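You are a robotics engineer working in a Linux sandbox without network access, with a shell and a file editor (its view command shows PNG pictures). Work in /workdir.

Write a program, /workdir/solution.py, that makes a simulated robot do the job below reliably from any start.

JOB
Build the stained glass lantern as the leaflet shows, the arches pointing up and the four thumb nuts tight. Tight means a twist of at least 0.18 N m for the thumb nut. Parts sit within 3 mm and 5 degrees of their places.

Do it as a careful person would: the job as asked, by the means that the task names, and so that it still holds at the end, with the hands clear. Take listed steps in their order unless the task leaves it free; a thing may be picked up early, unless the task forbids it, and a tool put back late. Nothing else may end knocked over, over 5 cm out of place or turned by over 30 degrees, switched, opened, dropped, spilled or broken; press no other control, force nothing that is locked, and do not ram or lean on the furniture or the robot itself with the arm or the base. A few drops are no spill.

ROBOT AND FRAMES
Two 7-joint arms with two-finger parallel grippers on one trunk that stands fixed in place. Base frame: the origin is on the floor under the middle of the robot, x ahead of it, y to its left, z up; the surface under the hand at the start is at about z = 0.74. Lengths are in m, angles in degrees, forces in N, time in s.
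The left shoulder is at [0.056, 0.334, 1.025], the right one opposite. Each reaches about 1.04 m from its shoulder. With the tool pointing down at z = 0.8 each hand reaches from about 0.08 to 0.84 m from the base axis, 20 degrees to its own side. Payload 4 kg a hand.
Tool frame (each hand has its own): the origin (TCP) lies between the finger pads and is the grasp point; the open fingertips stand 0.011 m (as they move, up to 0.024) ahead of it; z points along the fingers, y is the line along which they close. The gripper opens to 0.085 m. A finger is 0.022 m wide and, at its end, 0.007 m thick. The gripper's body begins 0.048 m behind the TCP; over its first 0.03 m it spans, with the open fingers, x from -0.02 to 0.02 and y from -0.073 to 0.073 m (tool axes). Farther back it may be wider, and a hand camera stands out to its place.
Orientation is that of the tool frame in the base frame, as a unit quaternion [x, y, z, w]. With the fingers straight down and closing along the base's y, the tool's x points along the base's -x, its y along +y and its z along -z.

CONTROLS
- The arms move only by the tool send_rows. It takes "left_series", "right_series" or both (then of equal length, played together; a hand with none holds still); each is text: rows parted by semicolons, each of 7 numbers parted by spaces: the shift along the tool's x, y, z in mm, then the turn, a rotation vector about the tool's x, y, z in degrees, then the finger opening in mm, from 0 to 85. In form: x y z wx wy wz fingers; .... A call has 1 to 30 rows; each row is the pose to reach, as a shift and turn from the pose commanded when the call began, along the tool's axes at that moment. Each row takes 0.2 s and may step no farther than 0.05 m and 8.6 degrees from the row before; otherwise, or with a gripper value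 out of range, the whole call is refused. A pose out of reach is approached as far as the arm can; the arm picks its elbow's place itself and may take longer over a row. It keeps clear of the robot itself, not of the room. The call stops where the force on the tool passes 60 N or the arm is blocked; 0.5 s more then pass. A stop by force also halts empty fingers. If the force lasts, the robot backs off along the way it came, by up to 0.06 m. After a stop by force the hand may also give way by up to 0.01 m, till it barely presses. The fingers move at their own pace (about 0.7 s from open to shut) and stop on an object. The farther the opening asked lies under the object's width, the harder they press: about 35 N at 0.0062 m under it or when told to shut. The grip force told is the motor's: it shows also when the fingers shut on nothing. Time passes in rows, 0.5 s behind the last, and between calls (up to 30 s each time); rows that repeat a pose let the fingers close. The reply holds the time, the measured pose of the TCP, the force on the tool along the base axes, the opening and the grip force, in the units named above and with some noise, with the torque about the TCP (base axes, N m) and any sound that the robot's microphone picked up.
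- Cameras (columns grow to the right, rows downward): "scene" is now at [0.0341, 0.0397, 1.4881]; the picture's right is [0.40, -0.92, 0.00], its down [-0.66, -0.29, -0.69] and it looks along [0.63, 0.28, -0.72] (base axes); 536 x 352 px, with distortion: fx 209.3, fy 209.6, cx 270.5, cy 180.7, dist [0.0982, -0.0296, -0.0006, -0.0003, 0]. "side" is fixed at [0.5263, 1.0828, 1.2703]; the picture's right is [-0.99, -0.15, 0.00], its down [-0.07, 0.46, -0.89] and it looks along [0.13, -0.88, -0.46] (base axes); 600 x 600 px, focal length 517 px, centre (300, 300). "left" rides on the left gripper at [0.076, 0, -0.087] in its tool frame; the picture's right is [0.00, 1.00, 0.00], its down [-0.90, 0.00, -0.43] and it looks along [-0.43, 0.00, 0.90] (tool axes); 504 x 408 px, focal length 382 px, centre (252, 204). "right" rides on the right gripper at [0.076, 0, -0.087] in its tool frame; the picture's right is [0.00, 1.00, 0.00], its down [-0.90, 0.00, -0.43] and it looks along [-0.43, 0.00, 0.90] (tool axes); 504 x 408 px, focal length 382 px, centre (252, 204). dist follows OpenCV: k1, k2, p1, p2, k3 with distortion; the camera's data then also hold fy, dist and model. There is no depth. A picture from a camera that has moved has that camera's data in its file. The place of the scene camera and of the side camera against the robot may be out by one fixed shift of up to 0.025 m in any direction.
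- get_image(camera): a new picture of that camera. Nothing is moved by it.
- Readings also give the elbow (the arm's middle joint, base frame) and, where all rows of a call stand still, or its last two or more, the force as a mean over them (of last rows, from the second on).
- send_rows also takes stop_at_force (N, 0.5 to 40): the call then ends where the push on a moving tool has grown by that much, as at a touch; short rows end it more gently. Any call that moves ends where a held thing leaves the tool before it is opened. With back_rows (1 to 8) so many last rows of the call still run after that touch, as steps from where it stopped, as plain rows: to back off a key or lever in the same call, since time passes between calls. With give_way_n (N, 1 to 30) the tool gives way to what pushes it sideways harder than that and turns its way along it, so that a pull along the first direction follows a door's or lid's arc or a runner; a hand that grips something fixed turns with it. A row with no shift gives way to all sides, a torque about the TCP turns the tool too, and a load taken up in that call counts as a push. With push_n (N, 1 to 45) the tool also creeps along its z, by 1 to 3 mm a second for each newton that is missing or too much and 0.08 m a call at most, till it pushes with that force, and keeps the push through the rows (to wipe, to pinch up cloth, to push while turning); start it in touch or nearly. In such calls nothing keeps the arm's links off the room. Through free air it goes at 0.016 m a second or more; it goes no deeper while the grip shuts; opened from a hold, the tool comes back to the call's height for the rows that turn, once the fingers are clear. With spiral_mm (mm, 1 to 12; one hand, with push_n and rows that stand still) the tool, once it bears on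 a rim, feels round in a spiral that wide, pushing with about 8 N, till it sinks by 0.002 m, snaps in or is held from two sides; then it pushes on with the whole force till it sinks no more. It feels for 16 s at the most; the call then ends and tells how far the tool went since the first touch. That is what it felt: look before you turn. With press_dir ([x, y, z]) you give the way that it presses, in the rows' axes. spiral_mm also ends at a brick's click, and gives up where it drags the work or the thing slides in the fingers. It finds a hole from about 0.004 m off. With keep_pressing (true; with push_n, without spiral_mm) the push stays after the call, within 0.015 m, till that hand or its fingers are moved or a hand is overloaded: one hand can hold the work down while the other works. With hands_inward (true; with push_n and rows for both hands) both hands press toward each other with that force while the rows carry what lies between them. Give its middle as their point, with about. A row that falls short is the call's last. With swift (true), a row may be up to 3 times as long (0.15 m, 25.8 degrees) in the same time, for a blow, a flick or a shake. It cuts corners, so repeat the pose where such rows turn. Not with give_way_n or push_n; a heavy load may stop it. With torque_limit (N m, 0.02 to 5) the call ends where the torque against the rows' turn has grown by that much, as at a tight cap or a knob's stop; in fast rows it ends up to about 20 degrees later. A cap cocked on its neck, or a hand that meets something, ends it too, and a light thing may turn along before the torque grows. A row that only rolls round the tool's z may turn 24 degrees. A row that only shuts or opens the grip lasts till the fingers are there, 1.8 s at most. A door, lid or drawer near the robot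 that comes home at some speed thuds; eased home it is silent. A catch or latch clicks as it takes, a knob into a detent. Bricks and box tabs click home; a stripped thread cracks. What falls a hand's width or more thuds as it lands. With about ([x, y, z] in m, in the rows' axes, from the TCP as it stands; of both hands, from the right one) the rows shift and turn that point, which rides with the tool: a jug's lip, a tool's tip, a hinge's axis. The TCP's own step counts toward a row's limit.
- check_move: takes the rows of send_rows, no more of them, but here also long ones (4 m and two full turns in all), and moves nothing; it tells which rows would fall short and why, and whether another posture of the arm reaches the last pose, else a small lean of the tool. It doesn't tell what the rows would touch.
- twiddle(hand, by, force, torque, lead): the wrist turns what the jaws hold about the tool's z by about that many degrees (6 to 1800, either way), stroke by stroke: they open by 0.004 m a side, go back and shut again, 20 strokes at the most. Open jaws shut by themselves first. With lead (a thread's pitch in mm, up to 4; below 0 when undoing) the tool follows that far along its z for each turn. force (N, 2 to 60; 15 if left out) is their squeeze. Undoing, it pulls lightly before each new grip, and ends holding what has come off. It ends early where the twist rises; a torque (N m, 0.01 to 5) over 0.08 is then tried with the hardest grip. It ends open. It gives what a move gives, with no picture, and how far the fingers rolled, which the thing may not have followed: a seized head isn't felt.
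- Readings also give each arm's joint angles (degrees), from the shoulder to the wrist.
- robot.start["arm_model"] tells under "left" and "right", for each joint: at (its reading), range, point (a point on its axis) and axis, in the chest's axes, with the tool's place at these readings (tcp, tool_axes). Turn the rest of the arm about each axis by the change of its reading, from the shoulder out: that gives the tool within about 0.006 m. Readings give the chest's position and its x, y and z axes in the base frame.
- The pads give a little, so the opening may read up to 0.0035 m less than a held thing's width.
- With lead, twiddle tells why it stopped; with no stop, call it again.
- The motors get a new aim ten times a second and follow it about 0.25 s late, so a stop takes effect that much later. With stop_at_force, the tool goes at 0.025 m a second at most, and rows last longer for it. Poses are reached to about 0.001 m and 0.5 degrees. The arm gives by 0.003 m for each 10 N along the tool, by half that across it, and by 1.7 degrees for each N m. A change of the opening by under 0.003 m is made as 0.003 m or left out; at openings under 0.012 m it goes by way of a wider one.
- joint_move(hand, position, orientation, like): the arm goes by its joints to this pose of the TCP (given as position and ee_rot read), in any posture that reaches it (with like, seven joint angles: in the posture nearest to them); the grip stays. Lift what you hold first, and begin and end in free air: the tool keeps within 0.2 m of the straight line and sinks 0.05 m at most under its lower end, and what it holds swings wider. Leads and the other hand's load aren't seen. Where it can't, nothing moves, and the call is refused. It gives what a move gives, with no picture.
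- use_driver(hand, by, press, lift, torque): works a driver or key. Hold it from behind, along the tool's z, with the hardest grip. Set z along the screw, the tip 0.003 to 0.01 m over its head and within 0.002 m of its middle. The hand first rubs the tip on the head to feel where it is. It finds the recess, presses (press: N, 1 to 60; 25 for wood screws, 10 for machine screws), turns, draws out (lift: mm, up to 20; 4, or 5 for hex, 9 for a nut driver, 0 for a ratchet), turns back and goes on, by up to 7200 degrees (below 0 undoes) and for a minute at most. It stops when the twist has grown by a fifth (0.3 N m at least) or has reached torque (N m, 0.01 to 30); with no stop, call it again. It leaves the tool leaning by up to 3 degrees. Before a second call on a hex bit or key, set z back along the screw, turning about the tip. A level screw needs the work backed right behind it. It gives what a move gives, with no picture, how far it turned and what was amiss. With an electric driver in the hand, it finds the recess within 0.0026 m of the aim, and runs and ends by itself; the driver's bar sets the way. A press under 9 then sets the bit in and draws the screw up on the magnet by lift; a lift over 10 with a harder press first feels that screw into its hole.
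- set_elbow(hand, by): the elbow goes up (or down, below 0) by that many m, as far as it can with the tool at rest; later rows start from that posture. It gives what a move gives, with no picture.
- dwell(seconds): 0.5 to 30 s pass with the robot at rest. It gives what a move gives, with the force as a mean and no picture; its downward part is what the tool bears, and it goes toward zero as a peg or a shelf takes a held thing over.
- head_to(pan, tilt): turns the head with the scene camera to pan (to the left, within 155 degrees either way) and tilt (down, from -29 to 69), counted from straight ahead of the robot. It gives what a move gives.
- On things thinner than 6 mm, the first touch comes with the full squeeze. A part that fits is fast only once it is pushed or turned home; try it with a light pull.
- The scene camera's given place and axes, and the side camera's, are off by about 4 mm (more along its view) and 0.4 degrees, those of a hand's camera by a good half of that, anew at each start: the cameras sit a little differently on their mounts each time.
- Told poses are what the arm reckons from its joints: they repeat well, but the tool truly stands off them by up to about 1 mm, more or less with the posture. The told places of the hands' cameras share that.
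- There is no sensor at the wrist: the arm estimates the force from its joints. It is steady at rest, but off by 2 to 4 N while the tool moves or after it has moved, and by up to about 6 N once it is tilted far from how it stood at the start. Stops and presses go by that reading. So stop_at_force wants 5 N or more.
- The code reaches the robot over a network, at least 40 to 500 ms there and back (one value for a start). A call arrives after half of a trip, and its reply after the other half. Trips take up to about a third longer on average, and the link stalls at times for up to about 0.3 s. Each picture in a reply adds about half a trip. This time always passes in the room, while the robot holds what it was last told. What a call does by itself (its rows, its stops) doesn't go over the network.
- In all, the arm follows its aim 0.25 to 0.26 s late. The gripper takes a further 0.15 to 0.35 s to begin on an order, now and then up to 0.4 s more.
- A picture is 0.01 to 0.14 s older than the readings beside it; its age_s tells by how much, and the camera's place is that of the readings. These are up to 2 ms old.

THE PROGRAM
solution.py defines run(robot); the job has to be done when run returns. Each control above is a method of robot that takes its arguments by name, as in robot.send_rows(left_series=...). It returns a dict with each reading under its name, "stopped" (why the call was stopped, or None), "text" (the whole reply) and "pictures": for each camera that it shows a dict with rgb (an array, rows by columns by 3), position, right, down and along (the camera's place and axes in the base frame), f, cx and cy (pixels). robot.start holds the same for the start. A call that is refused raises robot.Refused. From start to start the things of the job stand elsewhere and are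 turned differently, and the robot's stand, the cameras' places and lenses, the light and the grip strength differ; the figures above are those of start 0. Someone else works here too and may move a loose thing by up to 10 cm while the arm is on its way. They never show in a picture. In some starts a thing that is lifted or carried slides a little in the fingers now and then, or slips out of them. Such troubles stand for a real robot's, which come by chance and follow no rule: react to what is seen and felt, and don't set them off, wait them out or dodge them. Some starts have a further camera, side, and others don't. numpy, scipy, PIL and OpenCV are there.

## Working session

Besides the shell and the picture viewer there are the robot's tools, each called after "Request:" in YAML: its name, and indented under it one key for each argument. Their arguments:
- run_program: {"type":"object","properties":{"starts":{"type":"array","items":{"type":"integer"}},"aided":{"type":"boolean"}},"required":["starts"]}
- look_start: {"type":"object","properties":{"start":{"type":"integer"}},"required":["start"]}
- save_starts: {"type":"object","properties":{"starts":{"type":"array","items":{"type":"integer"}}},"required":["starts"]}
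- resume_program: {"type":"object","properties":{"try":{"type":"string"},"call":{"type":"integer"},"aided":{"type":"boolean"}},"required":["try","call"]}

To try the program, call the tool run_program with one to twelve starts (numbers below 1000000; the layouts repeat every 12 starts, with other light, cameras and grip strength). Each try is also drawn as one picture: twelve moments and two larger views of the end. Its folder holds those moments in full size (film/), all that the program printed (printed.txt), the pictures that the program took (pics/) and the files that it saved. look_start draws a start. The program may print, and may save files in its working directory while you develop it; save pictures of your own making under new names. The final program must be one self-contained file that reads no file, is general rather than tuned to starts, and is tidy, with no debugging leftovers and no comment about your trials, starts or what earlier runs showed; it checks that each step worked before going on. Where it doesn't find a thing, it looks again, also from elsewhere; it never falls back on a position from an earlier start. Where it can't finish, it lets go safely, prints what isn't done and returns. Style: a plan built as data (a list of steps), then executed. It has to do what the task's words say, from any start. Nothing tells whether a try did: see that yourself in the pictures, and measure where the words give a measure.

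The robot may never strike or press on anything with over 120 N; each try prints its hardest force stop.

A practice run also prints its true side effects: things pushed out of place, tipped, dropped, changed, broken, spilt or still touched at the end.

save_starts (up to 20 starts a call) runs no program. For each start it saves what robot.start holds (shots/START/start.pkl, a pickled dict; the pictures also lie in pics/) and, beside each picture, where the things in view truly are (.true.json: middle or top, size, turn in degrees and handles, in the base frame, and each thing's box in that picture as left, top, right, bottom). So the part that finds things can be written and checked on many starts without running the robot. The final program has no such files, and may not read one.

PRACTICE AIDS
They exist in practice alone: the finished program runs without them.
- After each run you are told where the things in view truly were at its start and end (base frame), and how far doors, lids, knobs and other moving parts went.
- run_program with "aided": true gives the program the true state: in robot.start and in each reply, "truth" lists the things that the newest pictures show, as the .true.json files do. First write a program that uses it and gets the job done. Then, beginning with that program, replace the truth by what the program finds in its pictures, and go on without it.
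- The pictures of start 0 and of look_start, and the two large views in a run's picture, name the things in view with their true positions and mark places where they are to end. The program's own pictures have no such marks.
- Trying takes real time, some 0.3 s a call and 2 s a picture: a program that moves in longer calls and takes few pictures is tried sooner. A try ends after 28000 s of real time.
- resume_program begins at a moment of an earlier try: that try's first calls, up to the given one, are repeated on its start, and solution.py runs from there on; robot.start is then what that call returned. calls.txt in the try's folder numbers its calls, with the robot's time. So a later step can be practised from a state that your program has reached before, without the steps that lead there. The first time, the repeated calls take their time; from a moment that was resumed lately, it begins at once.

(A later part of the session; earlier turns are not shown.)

View /workdir/v/scenes.png

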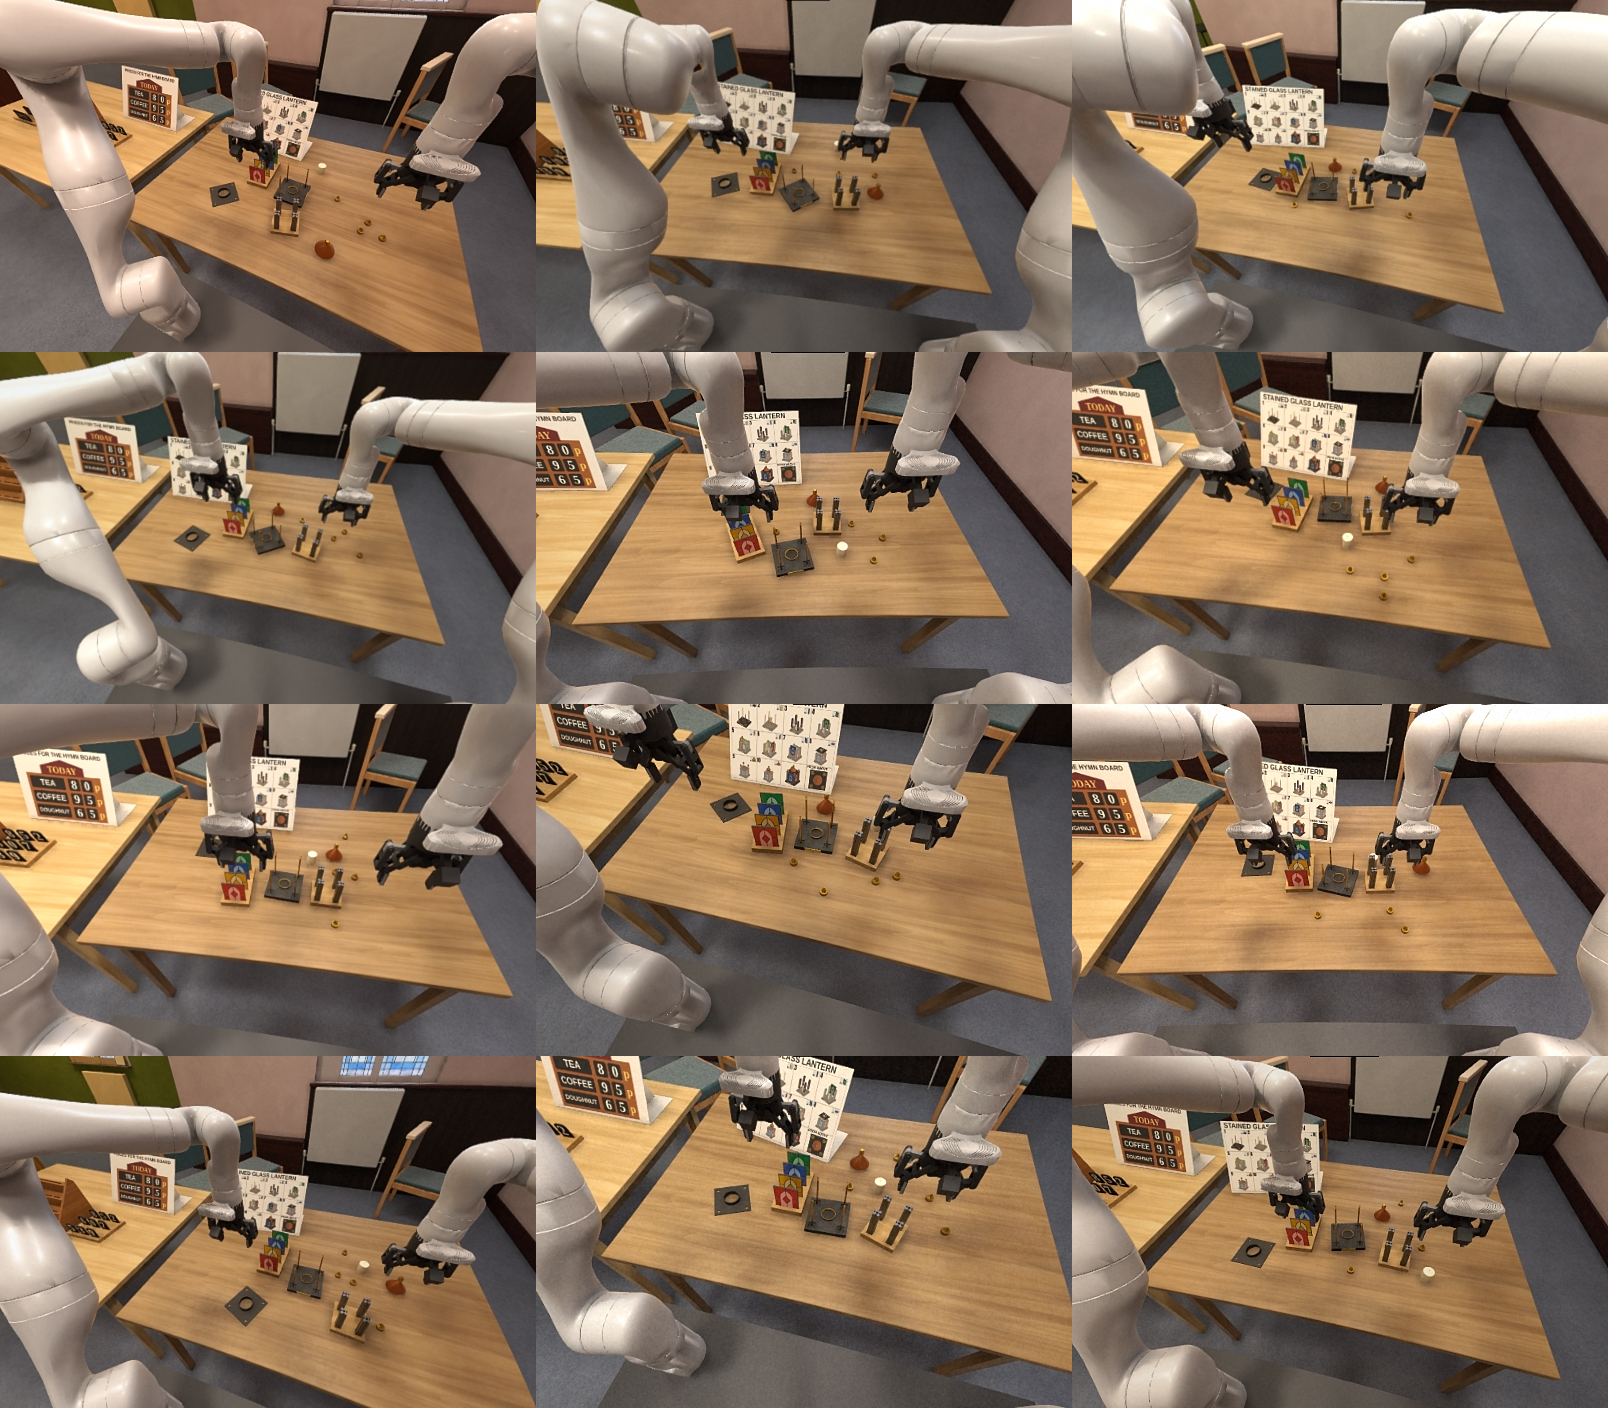

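```bash
cd /workdir; cat > tr.py <<'E'
import json,glob,pickle,sys
def truth(s):
    T=[]
    for f in sorted(glob.glob(f'/workdir/shots/{s}/pics/*.true.json')):
        for t in json.load(open(f))['things']:
            if not any(u['name']==t['name'] and u['centre']==t['centre'] for u in T): T.append(t)
    return T
if __name__=='__main__':
  for s in sys.argv[1:]:
    d=pickle.load(open(f'shots/{s}/start.pkl','rb'))
    print('--',s,d['left_position'],d['left_ee_rot'],d['right_position'],d['right_ee_rot'],d['chest position'],d['head pan, tilt'])
    for t in sorted(truth(s),key=lambda t:t['name']):
        print('  ',t['name'],t['centre'],t['size'],t['yaw'],t['tilt'],t['foot_top_z'],{k:v for k,v in t.items() if k not in('name','centre','size','yaw','tilt','foot_top_z','box')} or '')
E
python3 tr.py 0 1 2 3 4 5 6 7 8 9 10 11
```

```text
-- 0 [0.4597, 0.2892, 1.0503] [0.0, 1.0, 0.0, 0.001] [0.4434, -0.1226, 1.0888] [0.0, 1.0, -0.001, 0.001] [-0.0, -0.0001, 1.0247] [23.8, 46.2]
   blue pane [0.739, 0.372, 0.798] [0.079, 0.004, 0.104] -89.0 0 [0.746, 0.85] 
   candle [0.838, 0.111, 0.765] [0.038, 0.038, 0.05] -135.0 0 [0.74, 0.79] 
   corner post [0.44, 0.192, 0.801] [0.02, 0.02, 0.11] -74.0 0 [0.746, 0.856] 
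   corner post [0.458, 0.128, 0.801] [0.02, 0.02, 0.11] -74.0 0 [0.746, 0.856] 
   corner post [0.504, 0.21, 0.801] [0.02, 0.02, 0.11] -74.0 0 [0.746, 0.856] 
   corner post [0.522, 0.146, 0.801] [0.02, 0.02, 0.11] -74.0 0 [0.746, 0.856] 
   crown plate [0.516, 0.487, 0.749] [0.12, 0.12, 0.018] 42.0 0 [0.74, 0.758] 
   green pane [0.791, 0.372, 0.798] [0.079, 0.004, 0.104] -89.0 0 [0.746, 0.85] 
   lantern base [0.647, 0.197, 0.807] [0.134, 0.135, 0.135] -2.0 0 [0.74, 0.875] 
   lantern roof [0.43, -0.003, 0.775] [0.072, 0.072, 0.071] 76.0 0 [0.74, 0.811] 
   red pane [0.635, 0.37, 0.798] [0.079, 0.004, 0.104] -89.0 0 [0.746, 0.85] 
   thumb nut [0.617, -0.135, 0.754] [0.026, 0.026, 0.029] -166.0 0 [0.74, 0.769] 
   thumb nut [0.692, -0.001, 0.754] [0.026, 0.026, 0.029] -74.0 0 [0.74, 0.769] 
   thumb nut [0.565, -0.113, 0.754] [0.026, 0.026, 0.029] 105.0 0 [0.74, 0.769] 
   thumb nut [0.567, -0.192, 0.754] [0.026, 0.026, 0.029] -144.0 0 [0.74, 0.769] 
   yellow pane [0.687, 0.371, 0.798] [0.079, 0.004, 0.104] -89.0 0 [0.746, 0.85] 
-- 1 [0.5331, 0.3301, 1.0031] [0.0, 1.0, 0.0, 0.0] [0.5318, -0.1109, 1.017] [0.0, 1.0, 0.0, 0.0] [-0.0, 0.0001, 1.0249] [6.1, 50.0]
   blue pane [0.662, 0.268, 0.798] [0.079, 0.004, 0.104] -91.0 0 [0.746, 0.85] 
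   candle [0.883, -0.064, 0.765] [0.038, 0.038, 0.05] -90.0 0 [0.74, 0.79] 
   corner post [0.519, -0.073, 0.801] [0.02, 0.02, 0.11] -84.0 0 [0.746, 0.856] 
   corner post [0.526, -0.139, 0.801] [0.02, 0.02, 0.11] -84.0 0 [0.746, 0.856] 
   corner post [0.585, -0.066, 0.801] [0.02, 0.02, 0.11] -84.0 0 [0.746, 0.856] 
   corner post [0.591, -0.132, 0.801] [0.02, 0.02, 0.11] -84.0 0 [0.746, 0.856] 
   crown plate [0.586, 0.454, 0.749] [0.12, 0.12, 0.018] -65.0 0 [0.74, 0.758] 
   green pane [0.714, 0.267, 0.798] [0.079, 0.004, 0.104] -91.0 0 [0.746, 0.85] 
   lantern base [0.558, 0.102, 0.807] [0.134, 0.135, 0.135] -53.0 0 [0.74, 0.875] 
   lantern roof [0.601, -0.238, 0.775] [0.072, 0.072, 0.071] 71.0 0 [0.74, 0.811] 
   red pane [0.558, 0.269, 0.798] [0.079, 0.004, 0.104] -91.0 0 [0.746, 0.85] 
   thumb nut [0.702, -0.075, 0.754] [0.026, 0.026, 0.029] -20.0 0 [0.74, 0.769] 
   thumb nut [0.707, -0.248, 0.754] [0.026, 0.026, 0.029] -116.0 0 [0.74, 0.769] 
   thumb nut [0.698, 0.145, 0.754] [0.026, 0.026, 0.029] -106.0 0 [0.74, 0.769] 
   thumb nut [0.821, -0.09, 0.754] [0.026, 0.026, 0.029] -29.0 0 [0.74, 0.769] 
   yellow pane [0.61, 0.268, 0.798] [0.079, 0.004, 0.104] -91.0 0 [0.746, 0.85] 
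-- 2 [0.4567, 0.4305, 1.0847] [-0.001, 1.0, 0.001, 0.001] [0.3736, -0.0415, 1.0774] [0.0, 1.0, 0.0, 0.0] [-0.0001, -0.0001, 1.0247] [11.2, 48.9]
   blue pane [0.653, 0.367, 0.798] [0.079, 0.004, 0.104] -91.0 0 [0.746, 0.85] 
   candle [0.763, -0.012, 0.765] [0.038, 0.038, 0.05] -76.0 0 [0.74, 0.79] 
   corner post [0.54, 0.058, 0.801] [0.02, 0.02, 0.11] -73.0 0 [0.746, 0.856] 
   corner post [0.559, -0.005, 0.801] [0.02, 0.02, 0.11] -73.0 0 [0.746, 0.856] 
   corner post [0.603, 0.077, 0.801] [0.02, 0.02, 0.11] -73.0 0 [0.746, 0.856] 
   corner post [0.622, 0.014, 0.801] [0.02, 0.02, 0.11] -73.0 0 [0.746, 0.856] 
   crown plate [0.611, 0.505, 0.749] [0.12, 0.12, 0.018] 171.0 0 [0.74, 0.758] 
   green pane [0.705, 0.366, 0.798] [0.079, 0.004, 0.104] -91.0 0 [0.746, 0.85] 
   lantern base [0.602, 0.212, 0.807] [0.134, 0.135, 0.135] 10.0 0 [0.74, 0.875] 
   lantern roof [0.752, 0.189, 0.775] [0.072, 0.072, 0.071] -179.0 0 [0.74, 0.811] 
   red pane [0.55, 0.369, 0.798] [0.079, 0.004, 0.104] -91.0 0 [0.746, 0.85] 
   thumb nut [0.742, 0.086, 0.754] [0.026, 0.026, 0.029] 73.0 0 [0.74, 0.769] 
   thumb nut [0.871, -0.04, 0.754] [0.026, 0.026, 0.029] 23.0 0 [0.74, 0.769] 
   thumb nut [0.488, 0.314, 0.754] [0.026, 0.026, 0.029] -11.0 0 [0.74, 0.769] 
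   thumb nut [0.532, -0.181, 0.754] [0.026, 0.026, 0.029] 180.0 0 [0.74, 0.769] 
   yellow pane [0.601, 0.368, 0.798] [0.079, 0.004, 0.104] -91.0 0 [0.746, 0.85] 
-- 3 [0.4712, 0.2715, 1.0736] [-0.001, 1.0, -0.001, 0.0] [0.5313, -0.1141, 0.9961] [0.001, 1.0, 0.0, 0.001] [-0.0001, -0.0001, 1.0248] [11.2, 49.0]
   blue pane [0.703, 0.315, 0.798] [0.079, 0.004, 0.104] -90.0 0 [0.746, 0.85] 
   candle [0.914, -0.114, 0.765] [0.038, 0.038, 0.05] -38.0 0 [0.74, 0.79] 
   corner post [0.561, 0.001, 0.801] [0.02, 0.02, 0.11] -104.0 0 [0.746, 0.856] 
   corner post [0.545, -0.064, 0.801] [0.02, 0.02, 0.11] -104.0 0 [0.746, 0.856] 
   corner post [0.625, -0.015, 0.801] [0.02, 0.02, 0.11] -104.0 0 [0.746, 0.856] 
   corner post [0.609, -0.079, 0.801] [0.02, 0.02, 0.11] -104.0 0 [0.746, 0.856] 
   crown plate [0.545, 0.504, 0.749] [0.12, 0.12, 0.018] -20.0 0 [0.74, 0.758] 
   green pane [0.755, 0.315, 0.798] [0.079, 0.004, 0.104] -90.0 0 [0.746, 0.85] 
   lantern base [0.601, 0.153, 0.807] [0.134, 0.135, 0.135] -147.0 0 [0.74, 0.875] 
   lantern roof [0.805, 0.134, 0.775] [0.072, 0.072, 0.071] -171.0 0 [0.74, 0.811] 
   red pane [0.599, 0.315, 0.798] [0.079, 0.004, 0.104] -90.0 0 [0.746, 0.85] 
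   thumb nut [0.671, -0.16, 0.754] [0.026, 0.026, 0.029] -98.0 0 [0.74, 0.769] 
   thumb nut [0.763, -0.001, 0.754] [0.026, 0.026, 0.029] 145.0 0 [0.74, 0.769] 
   thumb nut [0.724, -0.21, 0.754] [0.026, 0.026, 0.029] 94.0 0 [0.74, 0.769] 
   thumb nut [0.596, -0.269, 0.754] [0.026, 0.026, 0.029] 161.0 0 [0.74, 0.769] 
   yellow pane [0.651, 0.315, 0.798] [0.079, 0.004, 0.104] -90.0 0 [0.746, 0.85] 
-- 4 [0.4365, 0.1435, 1.0469] [0.001, 1.0, 0.0, 0.0] [0.421, -0.1855, 1.0939] [0.001, 1.0, 0.0, 0.0] [0.0, 0.0, 1.0248] [-0.7, 51.4]
   blue pane [0.622, 0.251, 0.798] [0.079, 0.004, 0.104] -68.0 0 [0.746, 0.85] 
   candle [0.528, -0.124, 0.765] [0.038, 0.038, 0.05] -164.0 0 [0.74, 0.79] 
   corner post [0.636, -0.045, 0.801] [0.02, 0.02, 0.11] -91.0 0 [0.746, 0.856] 
   corner post [0.635, -0.111, 0.801] [0.02, 0.02, 0.11] -91.0 0 [0.746, 0.856] 
   corner post [0.702, -0.046, 0.801] [0.02, 0.02, 0.11] -91.0 0 [0.746, 0.856] 
   corner post [0.701, -0.112, 0.801] [0.02, 0.02, 0.11] -91.0 0 [0.746, 0.856] 
   crown plate [0.794, 0.312, 0.749] [0.12, 0.12, 0.018] -82.0 0 [0.74, 0.758] 
   green pane [0.67, 0.271, 0.798] [0.079, 0.004, 0.104] -68.0 0 [0.746, 0.85] 
   lantern base [0.512, 0.059, 0.807] [0.134, 0.135, 0.135] -77.0 0 [0.74, 0.875] 
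   lantern roof [0.804, -0.034, 0.775] [0.072, 0.072, 0.071] 109.0 0 [0.74, 0.811] 
   red pane [0.526, 0.212, 0.798] [0.079, 0.004, 0.104] -68.0 0 [0.746, 0.85] 
   thumb nut [0.493, -0.236, 0.754] [0.026, 0.026, 0.029] 108.0 0 [0.74, 0.769] 
   thumb nut [0.665, -0.179, 0.754] [0.026, 0.026, 0.029] 149.0 0 [0.74, 0.769] 
   thumb nut [0.63, 0.125, 0.754] [0.026, 0.026, 0.029] -108.0 0 [0.74, 0.769] 
   thumb nut [0.593, -0.29, 0.754] [0.026, 0.026, 0.029] -15.0 0 [0.74, 0.769] 
   yellow pane [0.574, 0.232, 0.798] [0.079, 0.004, 0.104] -68.0 0 [0.746, 0.85] 
-- 5 [0.4398, 0.3198, 1.0583] [0.0, 1.0, 0.0, 0.001] [0.453, -0.0799, 1.0312] [0.001, 1.0, 0.0, 0.0] [0.0001, -0.0001, 1.0248] [7.6, 51.7]
   blue pane [0.718, 0.317, 0.798] [0.079, 0.004, 0.104] -97.0 0 [0.746, 0.85] 
   candle [0.561, 0.084, 0.765] [0.038, 0.038, 0.05] 58.0 0 [0.74, 0.79] 
   corner post [0.636, 0.019, 0.801] [0.02, 0.02, 0.11] -81.0 0 [0.746, 0.856] 
   corner post [0.646, -0.046, 0.801] [0.02, 0.02, 0.11] -81.0 0 [0.746, 0.856] 
   corner post [0.701, 0.029, 0.801] [0.02, 0.02, 0.11] -81.0 0 [0.746, 0.856] 
   corner post [0.711, -0.036, 0.801] [0.02, 0.02, 0.11] -81.0 0 [0.746, 0.856] 
   crown plate [0.806, 0.481, 0.749] [0.12, 0.12, 0.018] -107.0 0 [0.74, 0.758] 
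   green pane [0.77, 0.311, 0.798] [0.079, 0.004, 0.104] -97.0 0 [0.746, 0.85] 
   lantern base [0.728, 0.154, 0.807] [0.134, 0.135, 0.135] 5.0 0 [0.74, 0.875] 
   lantern roof [0.881, -0.035, 0.775] [0.072, 0.072, 0.071] -163.0 0 [0.74, 0.811] 
   red pane [0.615, 0.329, 0.798] [0.079, 0.004, 0.104] -97.0 0 [0.746, 0.85] 
   thumb nut [0.444, -0.052, 0.754] [0.026, 0.026, 0.029] 3.0 0 [0.74, 0.769] 
   thumb nut [0.377, -0.051, 0.754] [0.026, 0.026, 0.029] -56.0 0 [0.74, 0.769] 
   thumb nut [0.525, -0.144, 0.754] [0.026, 0.026, 0.029] 66.0 0 [0.74, 0.769] 
   thumb nut [0.453, 0.063, 0.754] [0.026, 0.026, 0.029] -128.0 0 [0.74, 0.769] 
   yellow pane [0.666, 0.323, 0.798] [0.079, 0.004, 0.104] -97.0 0 [0.746, 0.85] 
-- 6 [0.4357, 0.1473, 1.0745] [0.0, 1.0, -0.001, 0.001] [0.413, -0.2035, 1.0909] [-0.002, 1.0, 0.001, 0.002] [0.0002, -0.0002, 1.0248] [7.2, 49.5]
   blue pane [0.664, 0.232, 0.798] [0.079, 0.004, 0.104] -87.0 0 [0.746, 0.85] 
   candle [0.812, -0.047, 0.765] [0.038, 0.038, 0.05] -27.0 0 [0.74, 0.79] 
   corner post [0.604, -0.07, 0.801] [0.02, 0.02, 0.11] -92.0 0 [0.746, 0.856] 
   corner post [0.602, -0.136, 0.801] [0.02, 0.02, 0.11] -92.0 0 [0.746, 0.856] 
   corner post [0.67, -0.072, 0.801] [0.02, 0.02, 0.11] -92.0 0 [0.746, 0.856] 
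   corner post [0.668, -0.138, 0.801] [0.02, 0.02, 0.11] -92.0 0 [0.746, 0.856] 
   crown plate [0.847, 0.398, 0.749] [0.12, 0.12, 0.018] 179.0 0 [0.74, 0.758] 
   green pane [0.716, 0.234, 0.798] [0.079, 0.004, 0.104] -87.0 0 [0.746, 0.85] 
   lantern base [0.658, 0.055, 0.807] [0.134, 0.135, 0.135] 175.0 0 [0.74, 0.875] 
   lantern roof [0.859, -0.144, 0.775] [0.072, 0.072, 0.071] 167.0 0 [0.74, 0.811] 
   red pane [0.56, 0.227, 0.798] [0.079, 0.004, 0.104] -87.0 0 [0.746, 0.85] 
   thumb nut [0.74, -0.221, 0.754] [0.026, 0.026, 0.029] -23.0 0 [0.74, 0.769] 
   thumb nut [0.51, -0.134, 0.754] [0.026, 0.026, 0.029] 98.0 0 [0.74, 0.769] 
   thumb nut [0.993, -0.201, 0.754] [0.026, 0.026, 0.029] -20.0 0 [0.74, 0.769] 
   thumb nut [0.759, -0.145, 0.754] [0.026, 0.026, 0.029] 60.0 0 [0.74, 0.769] 
   yellow pane [0.612, 0.229, 0.798] [0.079, 0.004, 0.104] -87.0 0 [0.746, 0.85] 
-- 7 [0.4491, 0.438, 1.0813] [0.0, 1.0, 0.0, 0.0] [0.454, -0.0722, 1.0298] [0.0, 1.0, 0.0, 0.0] [0.0001, -0.0001, 1.0249] [14.3, 56.9]
   blue pane [0.683, 0.336, 0.798] [0.079, 0.004, 0.104] -80.0 0 [0.746, 0.85] 
   candle [0.774, -0.032, 0.765] [0.038, 0.038, 0.05] 148.0 0 [0.74, 0.79] 
   corner post [0.621, 0.025, 0.801] [0.02, 0.02, 0.11] -107.0 0 [0.746, 0.856] 
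   corner post [0.602, -0.038, 0.801] [0.02, 0.02, 0.11] -107.0 0 [0.746, 0.856] 
   corner post [0.684, 0.006, 0.801] [0.02, 0.02, 0.11] -107.0 0 [0.746, 0.856] 
   corner post [0.665, -0.057, 0.801] [0.02, 0.02, 0.11] -107.0 0 [0.746, 0.856] 
   crown plate [0.743, 0.524, 0.749] [0.12, 0.12, 0.018] -131.0 0 [0.74, 0.758] 
   green pane [0.734, 0.345, 0.798] [0.079, 0.004, 0.104] -80.0 0 [0.746, 0.85] 
   lantern base [0.675, 0.168, 0.807] [0.134, 0.135, 0.135] -87.0 0 [0.74, 0.875] 
   lantern roof [0.826, 0.168, 0.775] [0.072, 0.072, 0.071] -18.0 0 [0.74, 0.811] 
   red pane [0.581, 0.318, 0.798] [0.079, 0.004, 0.104] -80.0 0 [0.746, 0.85] 
   thumb nut [0.544, 0.214, 0.754] [0.026, 0.026, 0.029] 13.0 0 [0.74, 0.769] 
   thumb nut [0.572, -0.121, 0.754] [0.026, 0.026, 0.029] -103.0 0 [0.74, 0.769] 
   thumb nut [0.537, -0.059, 0.754] [0.026, 0.026, 0.029] -64.0 0 [0.74, 0.769] 
   thumb nut [0.457, 0.092, 0.754] [0.026, 0.026, 0.029] -146.0 0 [0.74, 0.769] 
   yellow pane [0.632, 0.327, 0.798] [0.079, 0.004, 0.104] -80.0 0 [0.746, 0.85] 
-- 8 [0.5112, 0.184, 0.9988] [0.0, 1.0, 0.0, 0.0] [0.5145, -0.1742, 0.9975] [0.0, 1.0, 0.0, 0.0] [-0.0, 0.0002, 1.0248] [0.2, 51.2]
   blue pane [0.718, 0.158, 0.798] [0.079, 0.004, 0.104] -88.0 0 [0.746, 0.85] 
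   candle [0.745, -0.14, 0.765] [0.038, 0.038, 0.05] 20.0 0 [0.74, 0.79] 
   corner post [0.613, -0.126, 0.801] [0.02, 0.02, 0.11] -88.0 0 [0.746, 0.856] 
   corner post [0.615, -0.192, 0.801] [0.02, 0.02, 0.11] -88.0 0 [0.746, 0.856] 
   corner post [0.679, -0.124, 0.801] [0.02, 0.02, 0.11] -88.0 0 [0.746, 0.856] 
   corner post [0.68, -0.19, 0.801] [0.02, 0.02, 0.11] -88.0 0 [0.746, 0.856] 
   crown plate [0.74, 0.341, 0.749] [0.12, 0.12, 0.018] -86.0 0 [0.74, 0.758] 
   green pane [0.77, 0.16, 0.798] [0.079, 0.004, 0.104] -88.0 0 [0.746, 0.85] 
   lantern base [0.652, 0.002, 0.807] [0.134, 0.135, 0.135] 164.0 0 [0.74, 0.875] 
   lantern roof [0.719, -0.341, 0.775] [0.072, 0.072, 0.071] -172.0 0 [0.74, 0.811] 
   red pane [0.614, 0.154, 0.798] [0.079, 0.004, 0.104] -88.0 0 [0.746, 0.85] 
   thumb nut [0.489, 0.075, 0.754] [0.026, 0.026, 0.029] -96.0 0 [0.74, 0.769] 
   thumb nut [0.434, -0.228, 0.754] [0.026, 0.026, 0.029] -64.0 0 [0.74, 0.769] 
   thumb nut [0.905, -0.303, 0.754] [0.026, 0.026, 0.029] 98.0 0 [0.74, 0.769] 
   thumb nut [0.51, -0.187, 0.754] [0.026, 0.026, 0.029] 126.0 0 [0.74, 0.769] 
   yellow pane [0.666, 0.156, 0.798] [0.079, 0.004, 0.104] -88.0 0 [0.746, 0.85] 
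-- 9 [0.4624, 0.2859, 1.0429] [0.0, 1.0, 0.0, 0.001] [0.504, -0.2031, 1.0128] [0.0, 1.0, 0.0, 0.001] [-0.0001, -0.0, 1.0246] [17.5, 42.7]
   blue pane [0.702, 0.219, 0.798] [0.079, 0.004, 0.104] -92.0 0 [0.746, 0.85] 
   candle [0.727, -0.162, 0.765] [0.038, 0.038, 0.05] 49.0 0 [0.74, 0.79] 
   corner post [0.441, -0.079, 0.801] [0.02, 0.02, 0.11] -94.0 0 [0.746, 0.856] 
   corner post [0.437, -0.145, 0.801] [0.02, 0.02, 0.11] -94.0 0 [0.746, 0.856] 
   corner post [0.507, -0.084, 0.801] [0.02, 0.02, 0.11] -94.0 0 [0.746, 0.856] 
   corner post [0.502, -0.149, 0.801] [0.02, 0.02, 0.11] -94.0 0 [0.746, 0.856] 
   crown plate [0.424, 0.259, 0.749] [0.12, 0.12, 0.018] -114.0 0 [0.74, 0.758] 
   green pane [0.754, 0.217, 0.798] [0.079, 0.004, 0.104] -92.0 0 [0.746, 0.85] 
   lantern base [0.596, 0.057, 0.807] [0.134, 0.135, 0.135] -89.0 0 [0.74, 0.875] 
   lantern roof [0.678, -0.287, 0.775] [0.072, 0.072, 0.071] -49.0 0 [0.74, 0.811] 
   red pane [0.598, 0.223, 0.798] [0.079, 0.004, 0.104] -92.0 0 [0.746, 0.85] 
   thumb nut [0.81, -0.088, 0.754] [0.026, 0.026, 0.029] 167.0 0 [0.74, 0.769] 
   thumb nut [0.487, -0.22, 0.754] [0.026, 0.026, 0.029] -119.0 0 [0.74, 0.769] 
   thumb nut [0.669, -0.068, 0.754] [0.026, 0.026, 0.029] 134.0 0 [0.74, 0.769] 
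   thumb nut [0.649, -0.13, 0.754] [0.026, 0.026, 0.029] -122.0 0 [0.74, 0.769] 
   yellow pane [0.65, 0.221, 0.798] [0.079, 0.004, 0.104] -92.0 0 [0.746, 0.85] 
-- 10 [0.4955, 0.2228, 1.0638] [0.0, 1.0, -0.002, 0.001] [0.4406, -0.1311, 1.0418] [0.0, 1.0, 0.0, 0.0] [-0.0001, -0.0001, 1.0247] [13.9, 57.7]
   blue pane [0.653, 0.215, 0.798] [0.079, 0.004, 0.104] -90.0 0 [0.746, 0.85] 
   candle [0.705, -0.071, 0.765] [0.038, 0.038, 0.05] 178.0 0 [0.74, 0.79] 
   corner post [0.516, -0.066, 0.801] [0.02, 0.02, 0.11] -111.0 0 [0.746, 0.856] 
   corner post [0.492, -0.128, 0.801] [0.02, 0.02, 0.11] -111.0 0 [0.746, 0.856] 
   corner post [0.577, -0.09, 0.801] [0.02, 0.02, 0.11] -111.0 0 [0.746, 0.856] 
   corner post [0.553, -0.152, 0.801] [0.02, 0.02, 0.11] -111.0 0 [0.746, 0.856] 
   crown plate [0.546, 0.413, 0.749] [0.12, 0.12, 0.018] -156.0 0 [0.74, 0.758] 
   green pane [0.705, 0.215, 0.798] [0.079, 0.004, 0.104] -90.0 0 [0.746, 0.85] 
   lantern base [0.548, 0.075, 0.807] [0.134, 0.135, 0.135] 93.0 0 [0.74, 0.875] 
   lantern roof [0.821, 0.011, 0.775] [0.072, 0.072, 0.071] -64.0 0 [0.74, 0.811] 
   red pane [0.549, 0.215, 0.798] [0.079, 0.004, 0.104] -90.0 0 [0.746, 0.85] 
   thumb nut [0.708, -0.244, 0.754] [0.026, 0.026, 0.029] -61.0 0 [0.74, 0.769] 
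   thumb nut [0.58, -0.292, 0.754] [0.026, 0.026, 0.029] 143.0 0 [0.74, 0.769] 
   thumb nut [0.882, -0.123, 0.754] [0.026, 0.026, 0.029] 153.0 0 [0.74, 0.769] 
   thumb nut [0.694, 0.027, 0.754] [0.026, 0.026, 0.029] 66.0 0 [0.74, 0.769] 
   yellow pane [0.601, 0.215, 0.798] [0.079, 0.004, 0.104] -90.0 0 [0.746, 0.85] 
-- 11 [0.481, 0.2522, 1.0054] [0.0, 1.0, 0.0, -0.001] [0.4437, -0.1217, 1.0484] [0.0, 1.0, -0.001, 0.0] [0.0, 0.0, 1.0248] [12.6, 49.7]
   blue pane [0.666, 0.325, 0.798] [0.079, 0.004, 0.104] -86.0 0 [0.746, 0.85] 
   candle [0.526, -0.164, 0.765] [0.038, 0.038, 0.05] -106.0 0 [0.74, 0.79] 
   corner post [0.564, -0.017, 0.801] [0.02, 0.02, 0.11] -94.0 0 [0.746, 0.856] 
   corner post [0.56, -0.082, 0.801] [0.02, 0.02, 0.11] -94.0 0 [0.746, 0.856] 
   corner post [0.63, -0.021, 0.801] [0.02, 0.02, 0.11] -94.0 0 [0.746, 0.856] 
   corner post [0.626, -0.087, 0.801] [0.02, 0.02, 0.11] -94.0 0 [0.746, 0.856] 
   crown plate [0.503, 0.483, 0.749] [0.12, 0.12, 0.018] -3.0 0 [0.74, 0.758] 
   green pane [0.717, 0.328, 0.798] [0.079, 0.004, 0.104] -86.0 0 [0.746, 0.85] 
   lantern base [0.652, 0.144, 0.807] [0.134, 0.135, 0.135] -75.0 0 [0.74, 0.875] 
   lantern roof [0.805, 0.019, 0.775] [0.072, 0.072, 0.071] 160.0 0 [0.74, 0.811] 
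   red pane [0.562, 0.317, 0.798] [0.079, 0.004, 0.104] -86.0 0 [0.746, 0.85] 
   thumb nut [0.905, -0.057, 0.754] [0.026, 0.026, 0.029] 24.0 0 [0.74, 0.769] 
   thumb nut [0.498, 0.1, 0.754] [0.026, 0.026, 0.029] 31.0 0 [0.74, 0.769] 
   thumb nut [0.659, -0.151, 0.754] [0.026, 0.026, 0.029] 108.0 0 [0.74, 0.769] 
   thumb nut [0.741, -0.148, 0.754] [0.026, 0.026, 0.029] 15.0 0 [0.74, 0.769] 
   yellow pane [0.614, 0.321, 0.798] [0.079, 0.004, 0.104] -86.0 0 [0.746, 0.85] 
```

Request:
look_start:
  start: 7

```text
time: 0.0
left_position: [0.4491, 0.438, 1.0813]
left_ee_rot: [0.0, 1.0, 0.0, 0.0]
left_force: [0.0, 0.0, 0.0]
left_wrist_torque: [0.0, 0.0, 0.0]
left_finger_gap: 0.0852
left_gripper_force: 0.1
left_joint angles: [5.4, 13.0, 27.3, 86.2, -6.0, 82.2, -157.9]
left_elbow: [0.1581, 0.3269, 1.434]
right_position: [0.454, -0.0722, 1.0298]
right_ee_rot: [0.0, 1.0, 0.0, 0.0]
right_force: [0.0, 0.0, 0.0]
right_wrist_torque: [0.0, 0.0, 0.0]
right_finger_gap: 0.0852
right_gripper_force: 0.1
right_joint angles: [22.3, 24.2, -16.6, 79.8, 6.9, 77.0, 141.0]
right_elbow: [0.2202, -0.271, 1.409]
chest position: [0.0001, -0.0001, 1.0249]
chest axes: [[1.0, -0.0002, 0.0], [0.0002, 1.0, 0.0], [0.0, 0.0, 1.0]]
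head pan, tilt: [14.3, 56.9]
pictures: runs/002_start7/pics/000_scene.png, runs/002_start7/pics/000_right.png, runs/002_start7/pics/000_left.png, runs/002_start7/pics/000_side.png
```

View /workdir/runs/002_start7/pics/000_scene.png

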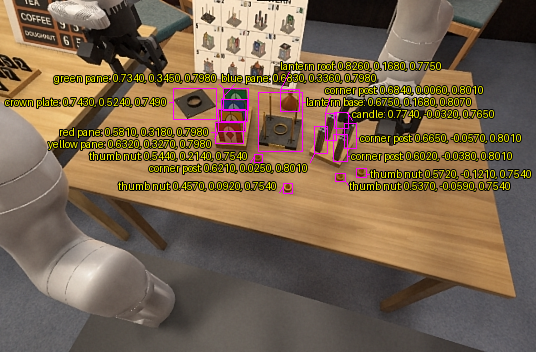

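```bash
cd /workdir; python3 -c "
import cv2,numpy as np
ims=[cv2.imread(f'shots/{i}/pics/000_left.png') for i in range(12)]
print([i.shape for i in ims])
cv2.imwrite('v/lefts.png',np.vstack([np.hstack(ims[r*3:r*3+3]) for r in range(4)]))
ims=[cv2.imread(f'shots/{i}/pics/000_side.png') for i in range(12)]
print([i.shape for i in ims])
ims=[cv2.resize(i,(500,500)) for i in ims]
cv2.imwrite('v/sides.png',np.vstack([np.hstack(ims[r*4:r*4+4]) for r in range(3)]))
"
```

```text
[(408, 504, 3), (408, 504, 3), (408, 504, 3), (408, 504, 3), (408, 504, 3), (408, 504, 3), (408, 504, 3), (408, 504, 3), (408, 504, 3), (408, 504, 3), (408, 504, 3), (408, 504, 3)]
[(600, 600, 3), (600, 600, 3), (600, 600, 3), (600, 600, 3), (600, 600, 3), (600, 600, 3), (600, 600, 3), (600, 600, 3), (600, 600, 3), (600, 600, 3), (600, 600, 3), (600, 600, 3)]
```

View /workdir/v/lefts.png

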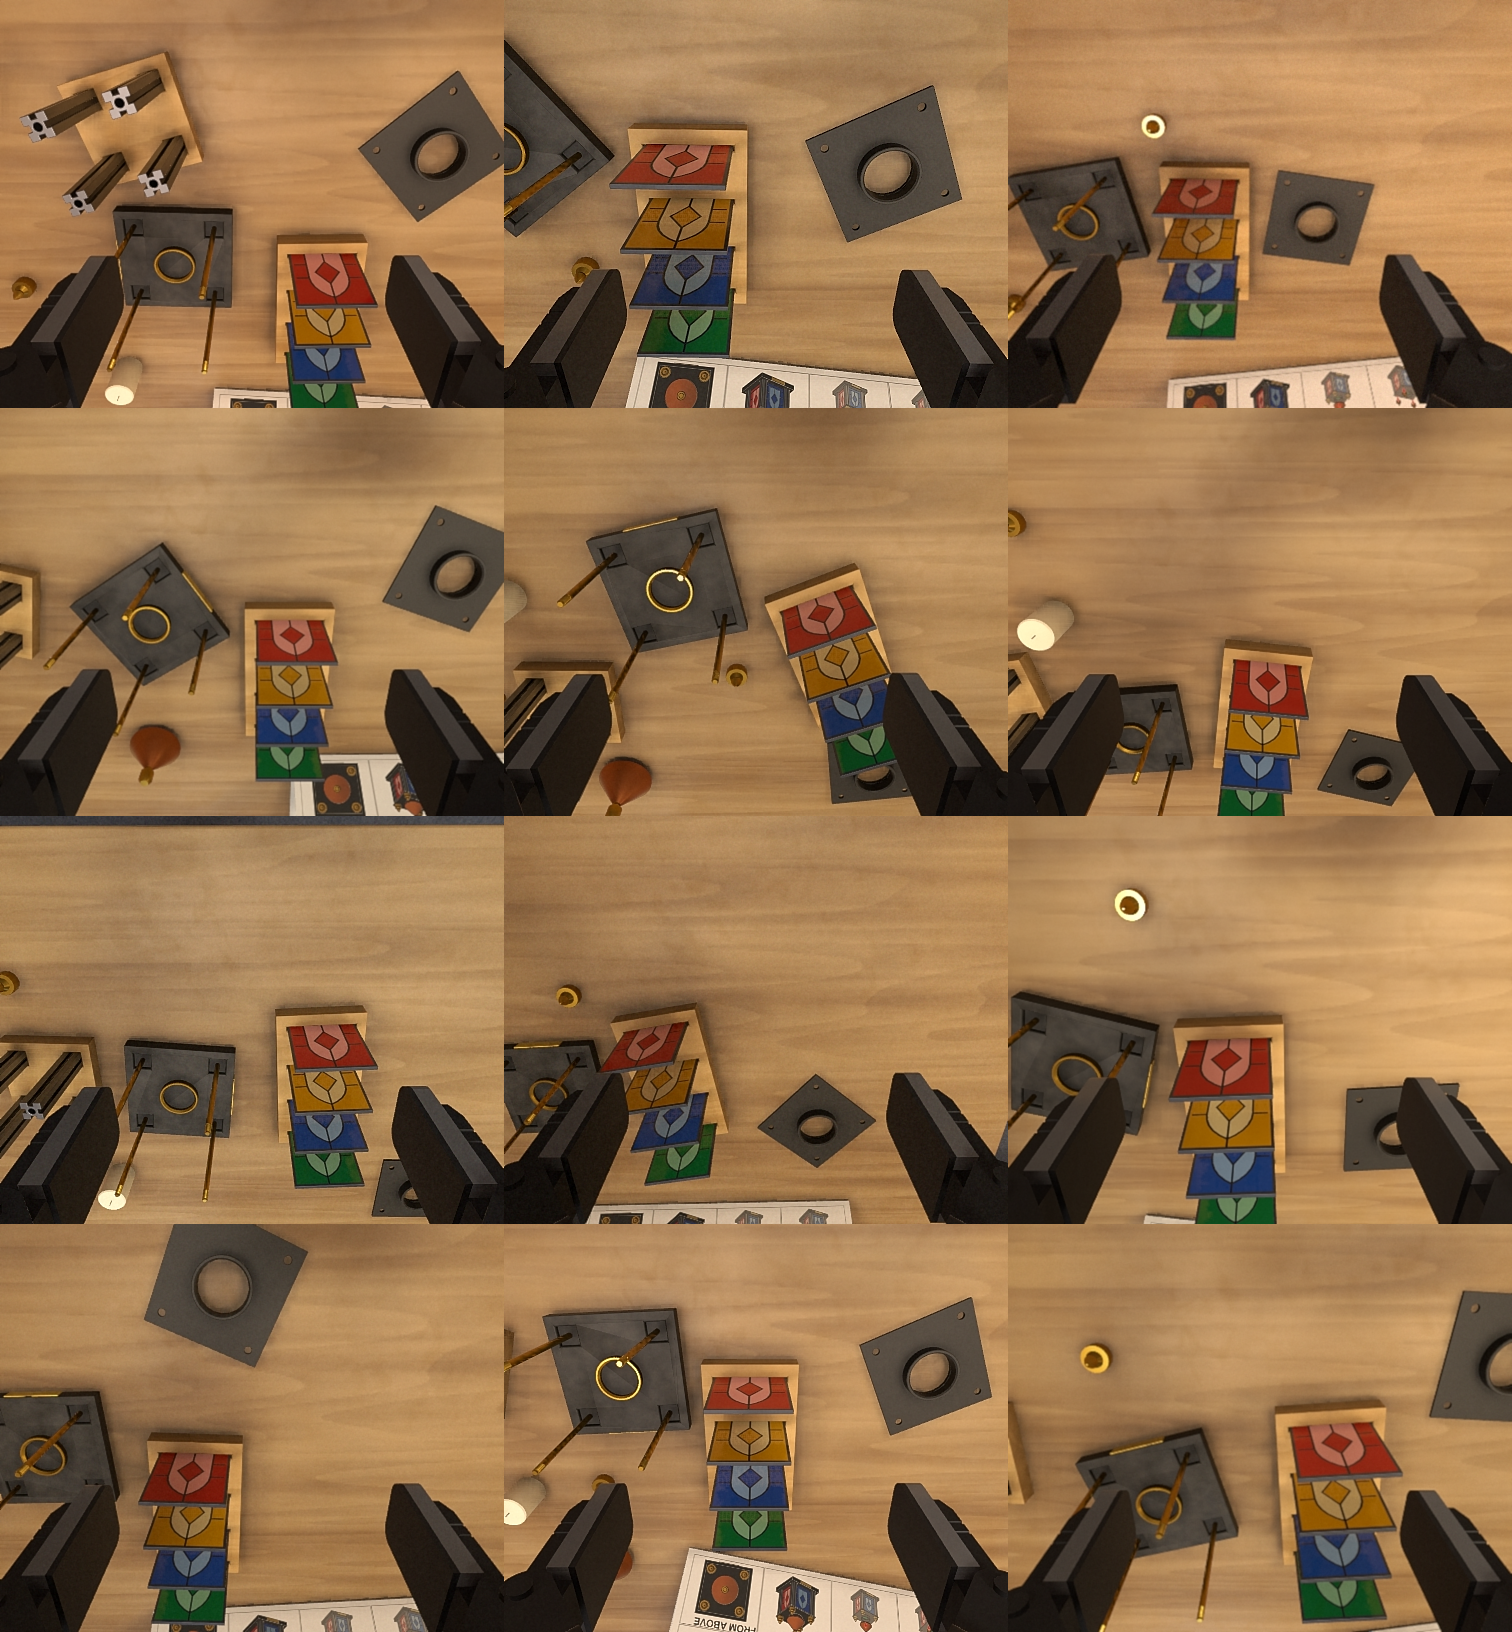

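```bash
cd /workdir; mkdir -p dev; cat > dev/mot0.py <<'E'
import numpy as np, cv2, time, pickle
from scipy.spatial.transform import Rotation as Rot
DOWN = Rot.from_quat([0,1,0,0])
def pose(r,h): return np.array(r[h+'_position']), Rot.from_quat(r[h+'_ee_rot'])
class M:
    def __init__(s,robot):
        s.robot=robot; s.r=robot.start; s.gap={h:min(85,round(s.r[h+'_finger_gap']*1000)) for h in('left','right')}
    def go(s,h,p,R,gap=None,step=0.04,astep=8,**kw):
        p0,R0=pose(s.r,h)
        if gap is not None: s.gap[h]=gap
        d=R0.inv().apply(np.array(p)-p0); w=np.degrees((R0.inv()*R).as_rotvec())
        n=int(max(1,np.ceil(np.linalg.norm(d)/step),np.ceil(np.linalg.norm(w)/astep)))
        m=min(n,30)
        rows=';'.join(' '.join('%.2f'%v for v in [*(d*1000*i/n),*(w*i/n),s.gap[h]]) for i in range(1,m+1))
        s.r=s.robot.send_rows(**{h+'_series':rows},**kw)
        if n>30 and not s.r['stopped']: return s.go(h,p,R,gap,step,astep,**kw)
        return s.r
def yaw(a): return Rot.from_euler('z',a,degrees=True)*DOWN
E
cat dev/mot0.py > solution.py; cat >> solution.py <<'E'
def run(robot):
    m=M(robot)
    print(dir(robot))
    R=Rot.from_euler('y',-35,degrees=True)*DOWN
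    r=m.go('left',[0.62,0.33,1.06],R)
    print(r['text']); print(r.keys(), r['pictures'].keys())
    r=robot.get_image(camera='left'); print(r['text']); print(r.keys())
    R=Rot.from_euler('y',-50,degrees=True)*DOWN
    for p in ([0.72,0.33,1.0],[0.80,0.40,0.98],[0.80,0.26,0.98],[0.80,0.40,0.92],[0.80,0.26,0.92]):
        r=m.go('left',p,R); print(r['text'])
        robot.get_image(camera='left')
E
```

```text
(no output)
```

View /workdir/runs/002_start7/pics/000_side.png

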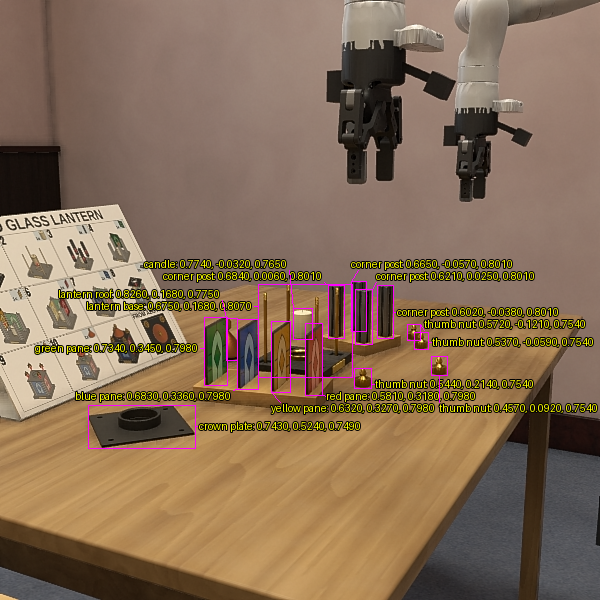

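Request:
run_program:
  starts: [7]

```text
start 7: the program ran to its end; ended at 11 s after 12 calls; force stops 0; side effects: none; picture: runs/003_start7/film.png
truly, at the start (base frame, m): lantern base middle [0.675, 0.168, 0.807], turned -87.0 degrees; corner post middle [0.621, 0.025, 0.801], turned -107.0 degrees; corner post middle [0.602, -0.038, 0.801], turned -107.0 degrees; corner post middle [0.684, 0.006, 0.801], turned -107.0 degrees; corner post middle [0.665, -0.057, 0.801], turned -107.0 degrees; candle middle [0.774, -0.032, 0.765], turned 148.0 degrees; blue pane middle [0.683, 0.336, 0.798], turned -80.0 degrees; red pane middle [0.581, 0.318, 0.798], turned -80.0 degrees; green pane middle [0.734, 0.345, 0.798], turned -80.0 degrees; yellow pane middle [0.632, 0.327, 0.798], turned -80.0 degrees; crown plate middle [0.743, 0.524, 0.749], turned -131.0 degrees; lantern roof middle [0.826, 0.168, 0.775], turned -18.0 degrees; thumb nut middle [0.544, 0.214, 0.754], turned 13.0 degrees; thumb nut middle [0.572, -0.121, 0.754], turned -103.0 degrees; thumb nut middle [0.537, -0.059, 0.754], turned -64.0 degrees; thumb nut middle [0.457, 0.092, 0.754], turned -146.0 degrees
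truly, at the end (base frame, m): lantern base middle [0.675, 0.168, 0.807], turned -87.0 degrees; corner post middle [0.621, 0.025, 0.801], turned -107.0 degrees; corner post middle [0.602, -0.038, 0.801], turned -107.0 degrees; corner post middle [0.684, 0.006, 0.801], turned -107.0 degrees; corner post middle [0.665, -0.057, 0.801], turned -107.0 degrees; candle middle [0.774, -0.032, 0.765], turned 148.0 degrees; blue pane middle [0.683, 0.336, 0.798], turned -80.0 degrees; red pane middle [0.581, 0.318, 0.798], turned -80.0 degrees; green pane middle [0.734, 0.345, 0.798], turned -80.0 degrees; yellow pane middle [0.632, 0.327, 0.798], turned -80.0 degrees; crown plate middle [0.743, 0.524, 0.749], turned -131.0 degrees; lantern roof middle [0.826, 0.168, 0.775], turned -18.0 degrees; thumb nut middle [0.544, 0.214, 0.754], turned 13.0 degrees; thumb nut middle [0.572, -0.121, 0.754], turned -103.0 degrees; thumb nut middle [0.537, -0.059, 0.754], turned -64.0 degrees; thumb nut middle [0.457, 0.092, 0.754], turned -146.0 degrees
1.0, 0.0001], [0.0, -0.0001, 1.0]]
head pan, tilt: [14.3, 56.9]
time: 7.1
left_position: [0.8, 0.2605, 0.9797]
left_ee_rot: [-0.003, 0.907, -0.001, 0.422]
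left_force: [1.7, 0.3, -0.4]
left_wrist_torque: [0.17, 0.01, -0.27]
left_finger_gap: 0.0852
left_gripper_force: 0.0
left_joint angles: [18.8, 37.4, 18.0, 89.2, -35.3, 6.2, -156.2]
left_elbow: [0.3049, 0.2519, 1.3582]
right_position: [0.454, -0.0722, 1.0299]
right_ee_rot: [0.0, 1.0, 0.0, 0.0]
right_force: [-0.7, 0.2, 0.4]
right_wrist_torque: [0.09, -0.17, -0.04]
right_finger_gap: 0.0852
right_gripper_force: 0.0
right_joint angles: [22.3, 24.2, -16.6, 79.8, 6.9, 77.0, 141.0]
right_elbow: [0.22, -0.2709, 1.4088]
left joints allow a turn about the tool's z of: [360.0, -50.0]
chest position: [0.0001, -0.0001, 1.0249]
chest axes: [[1.0, 0.0, 0.0], [0.0, 1.0, 0.0], [0.0, 0.0, 1.0]]
head pan, tilt: [14.3, 56.9]
time: 8.7
left_position: [0.8005, 0.3995, 0.9203]
left_ee_rot: [0.0, 0.907, 0.0, 0.421]
left_force: [3.3, -2.0, -0.1]
left_wrist_torque: [0.28, 0.22, -0.01]
left_finger_gap: 0.0852
left_gripper_force: 0.0
left_joint angles: [-16.8, 43.2, -14.4, 91.4, -27.8, -3.5, -140.8]
left_elbow: [0.3331, 0.4179, 1.3331]
right_position: [0.4541, -0.0721, 1.03]
right_ee_rot: [0.0, 1.0, 0.001, 0.001]
right_force: [-0.8, 0.0, 0.7]
right_wrist_torque: [0.13, -0.16, -0.1]
right_finger_gap: 0.0852
right_gripper_force: 0.1
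right_joint angles: [22.2, 24.2, -16.6, 79.8, 6.9, 76.9, 141.0]
right_elbow: [0.22, -0.2709, 1.4088]
left joints allow a turn about the tool's z of: [360.0, -170.0]
chest position: [0.0001, -0.0002, 1.0249]
chest axes: [[1.0, 0.0001, 0.0], [-0.0001, 1.0, 0.0001], [0.0, -0.0001, 1.0]]
head pan, tilt: [14.3, 56.9]
time: 10.4
left_position: [0.7996, 0.2601, 0.9196]
left_ee_rot: [0.0, 0.905, 0.0, 0.425]
left_force: [2.7, 1.0, -1.1]
left_wrist_torque: [0.23, 0.16, -0.25]
left_finger_gap: 0.0852
left_gripper_force: 0.1
left_joint angles: [10.1, 42.0, 3.7, 92.5, -42.8, -5.8, -143.9]
left_elbow: [0.3381, 0.2861, 1.3371]
right_position: [0.454, -0.0723, 1.0297]
right_ee_rot: [0.0, 1.0, 0.0, 0.0]
right_force: [-1.4, 0.0, 0.7]
right_wrist_torque: [0.05, -0.28, -0.08]
right_finger_gap: 0.0852
right_gripper_force: 0.1
right_joint angles: [22.3, 24.2, -16.6, 79.8, 6.9, 77.0, 140.9]
right_elbow: [0.22, -0.2709, 1.4088]
left joints allow a turn about the tool's z of: [360.0, -160.0]
chest position: [0.0001, -0.0002, 1.0249]
chest axes: [[1.0, -0.0001, 0.0], [0.0001, 1.0, 0.0], [0.0, 0.0, 1.0]]
head pan, tilt: [14.3, 56.9]
```

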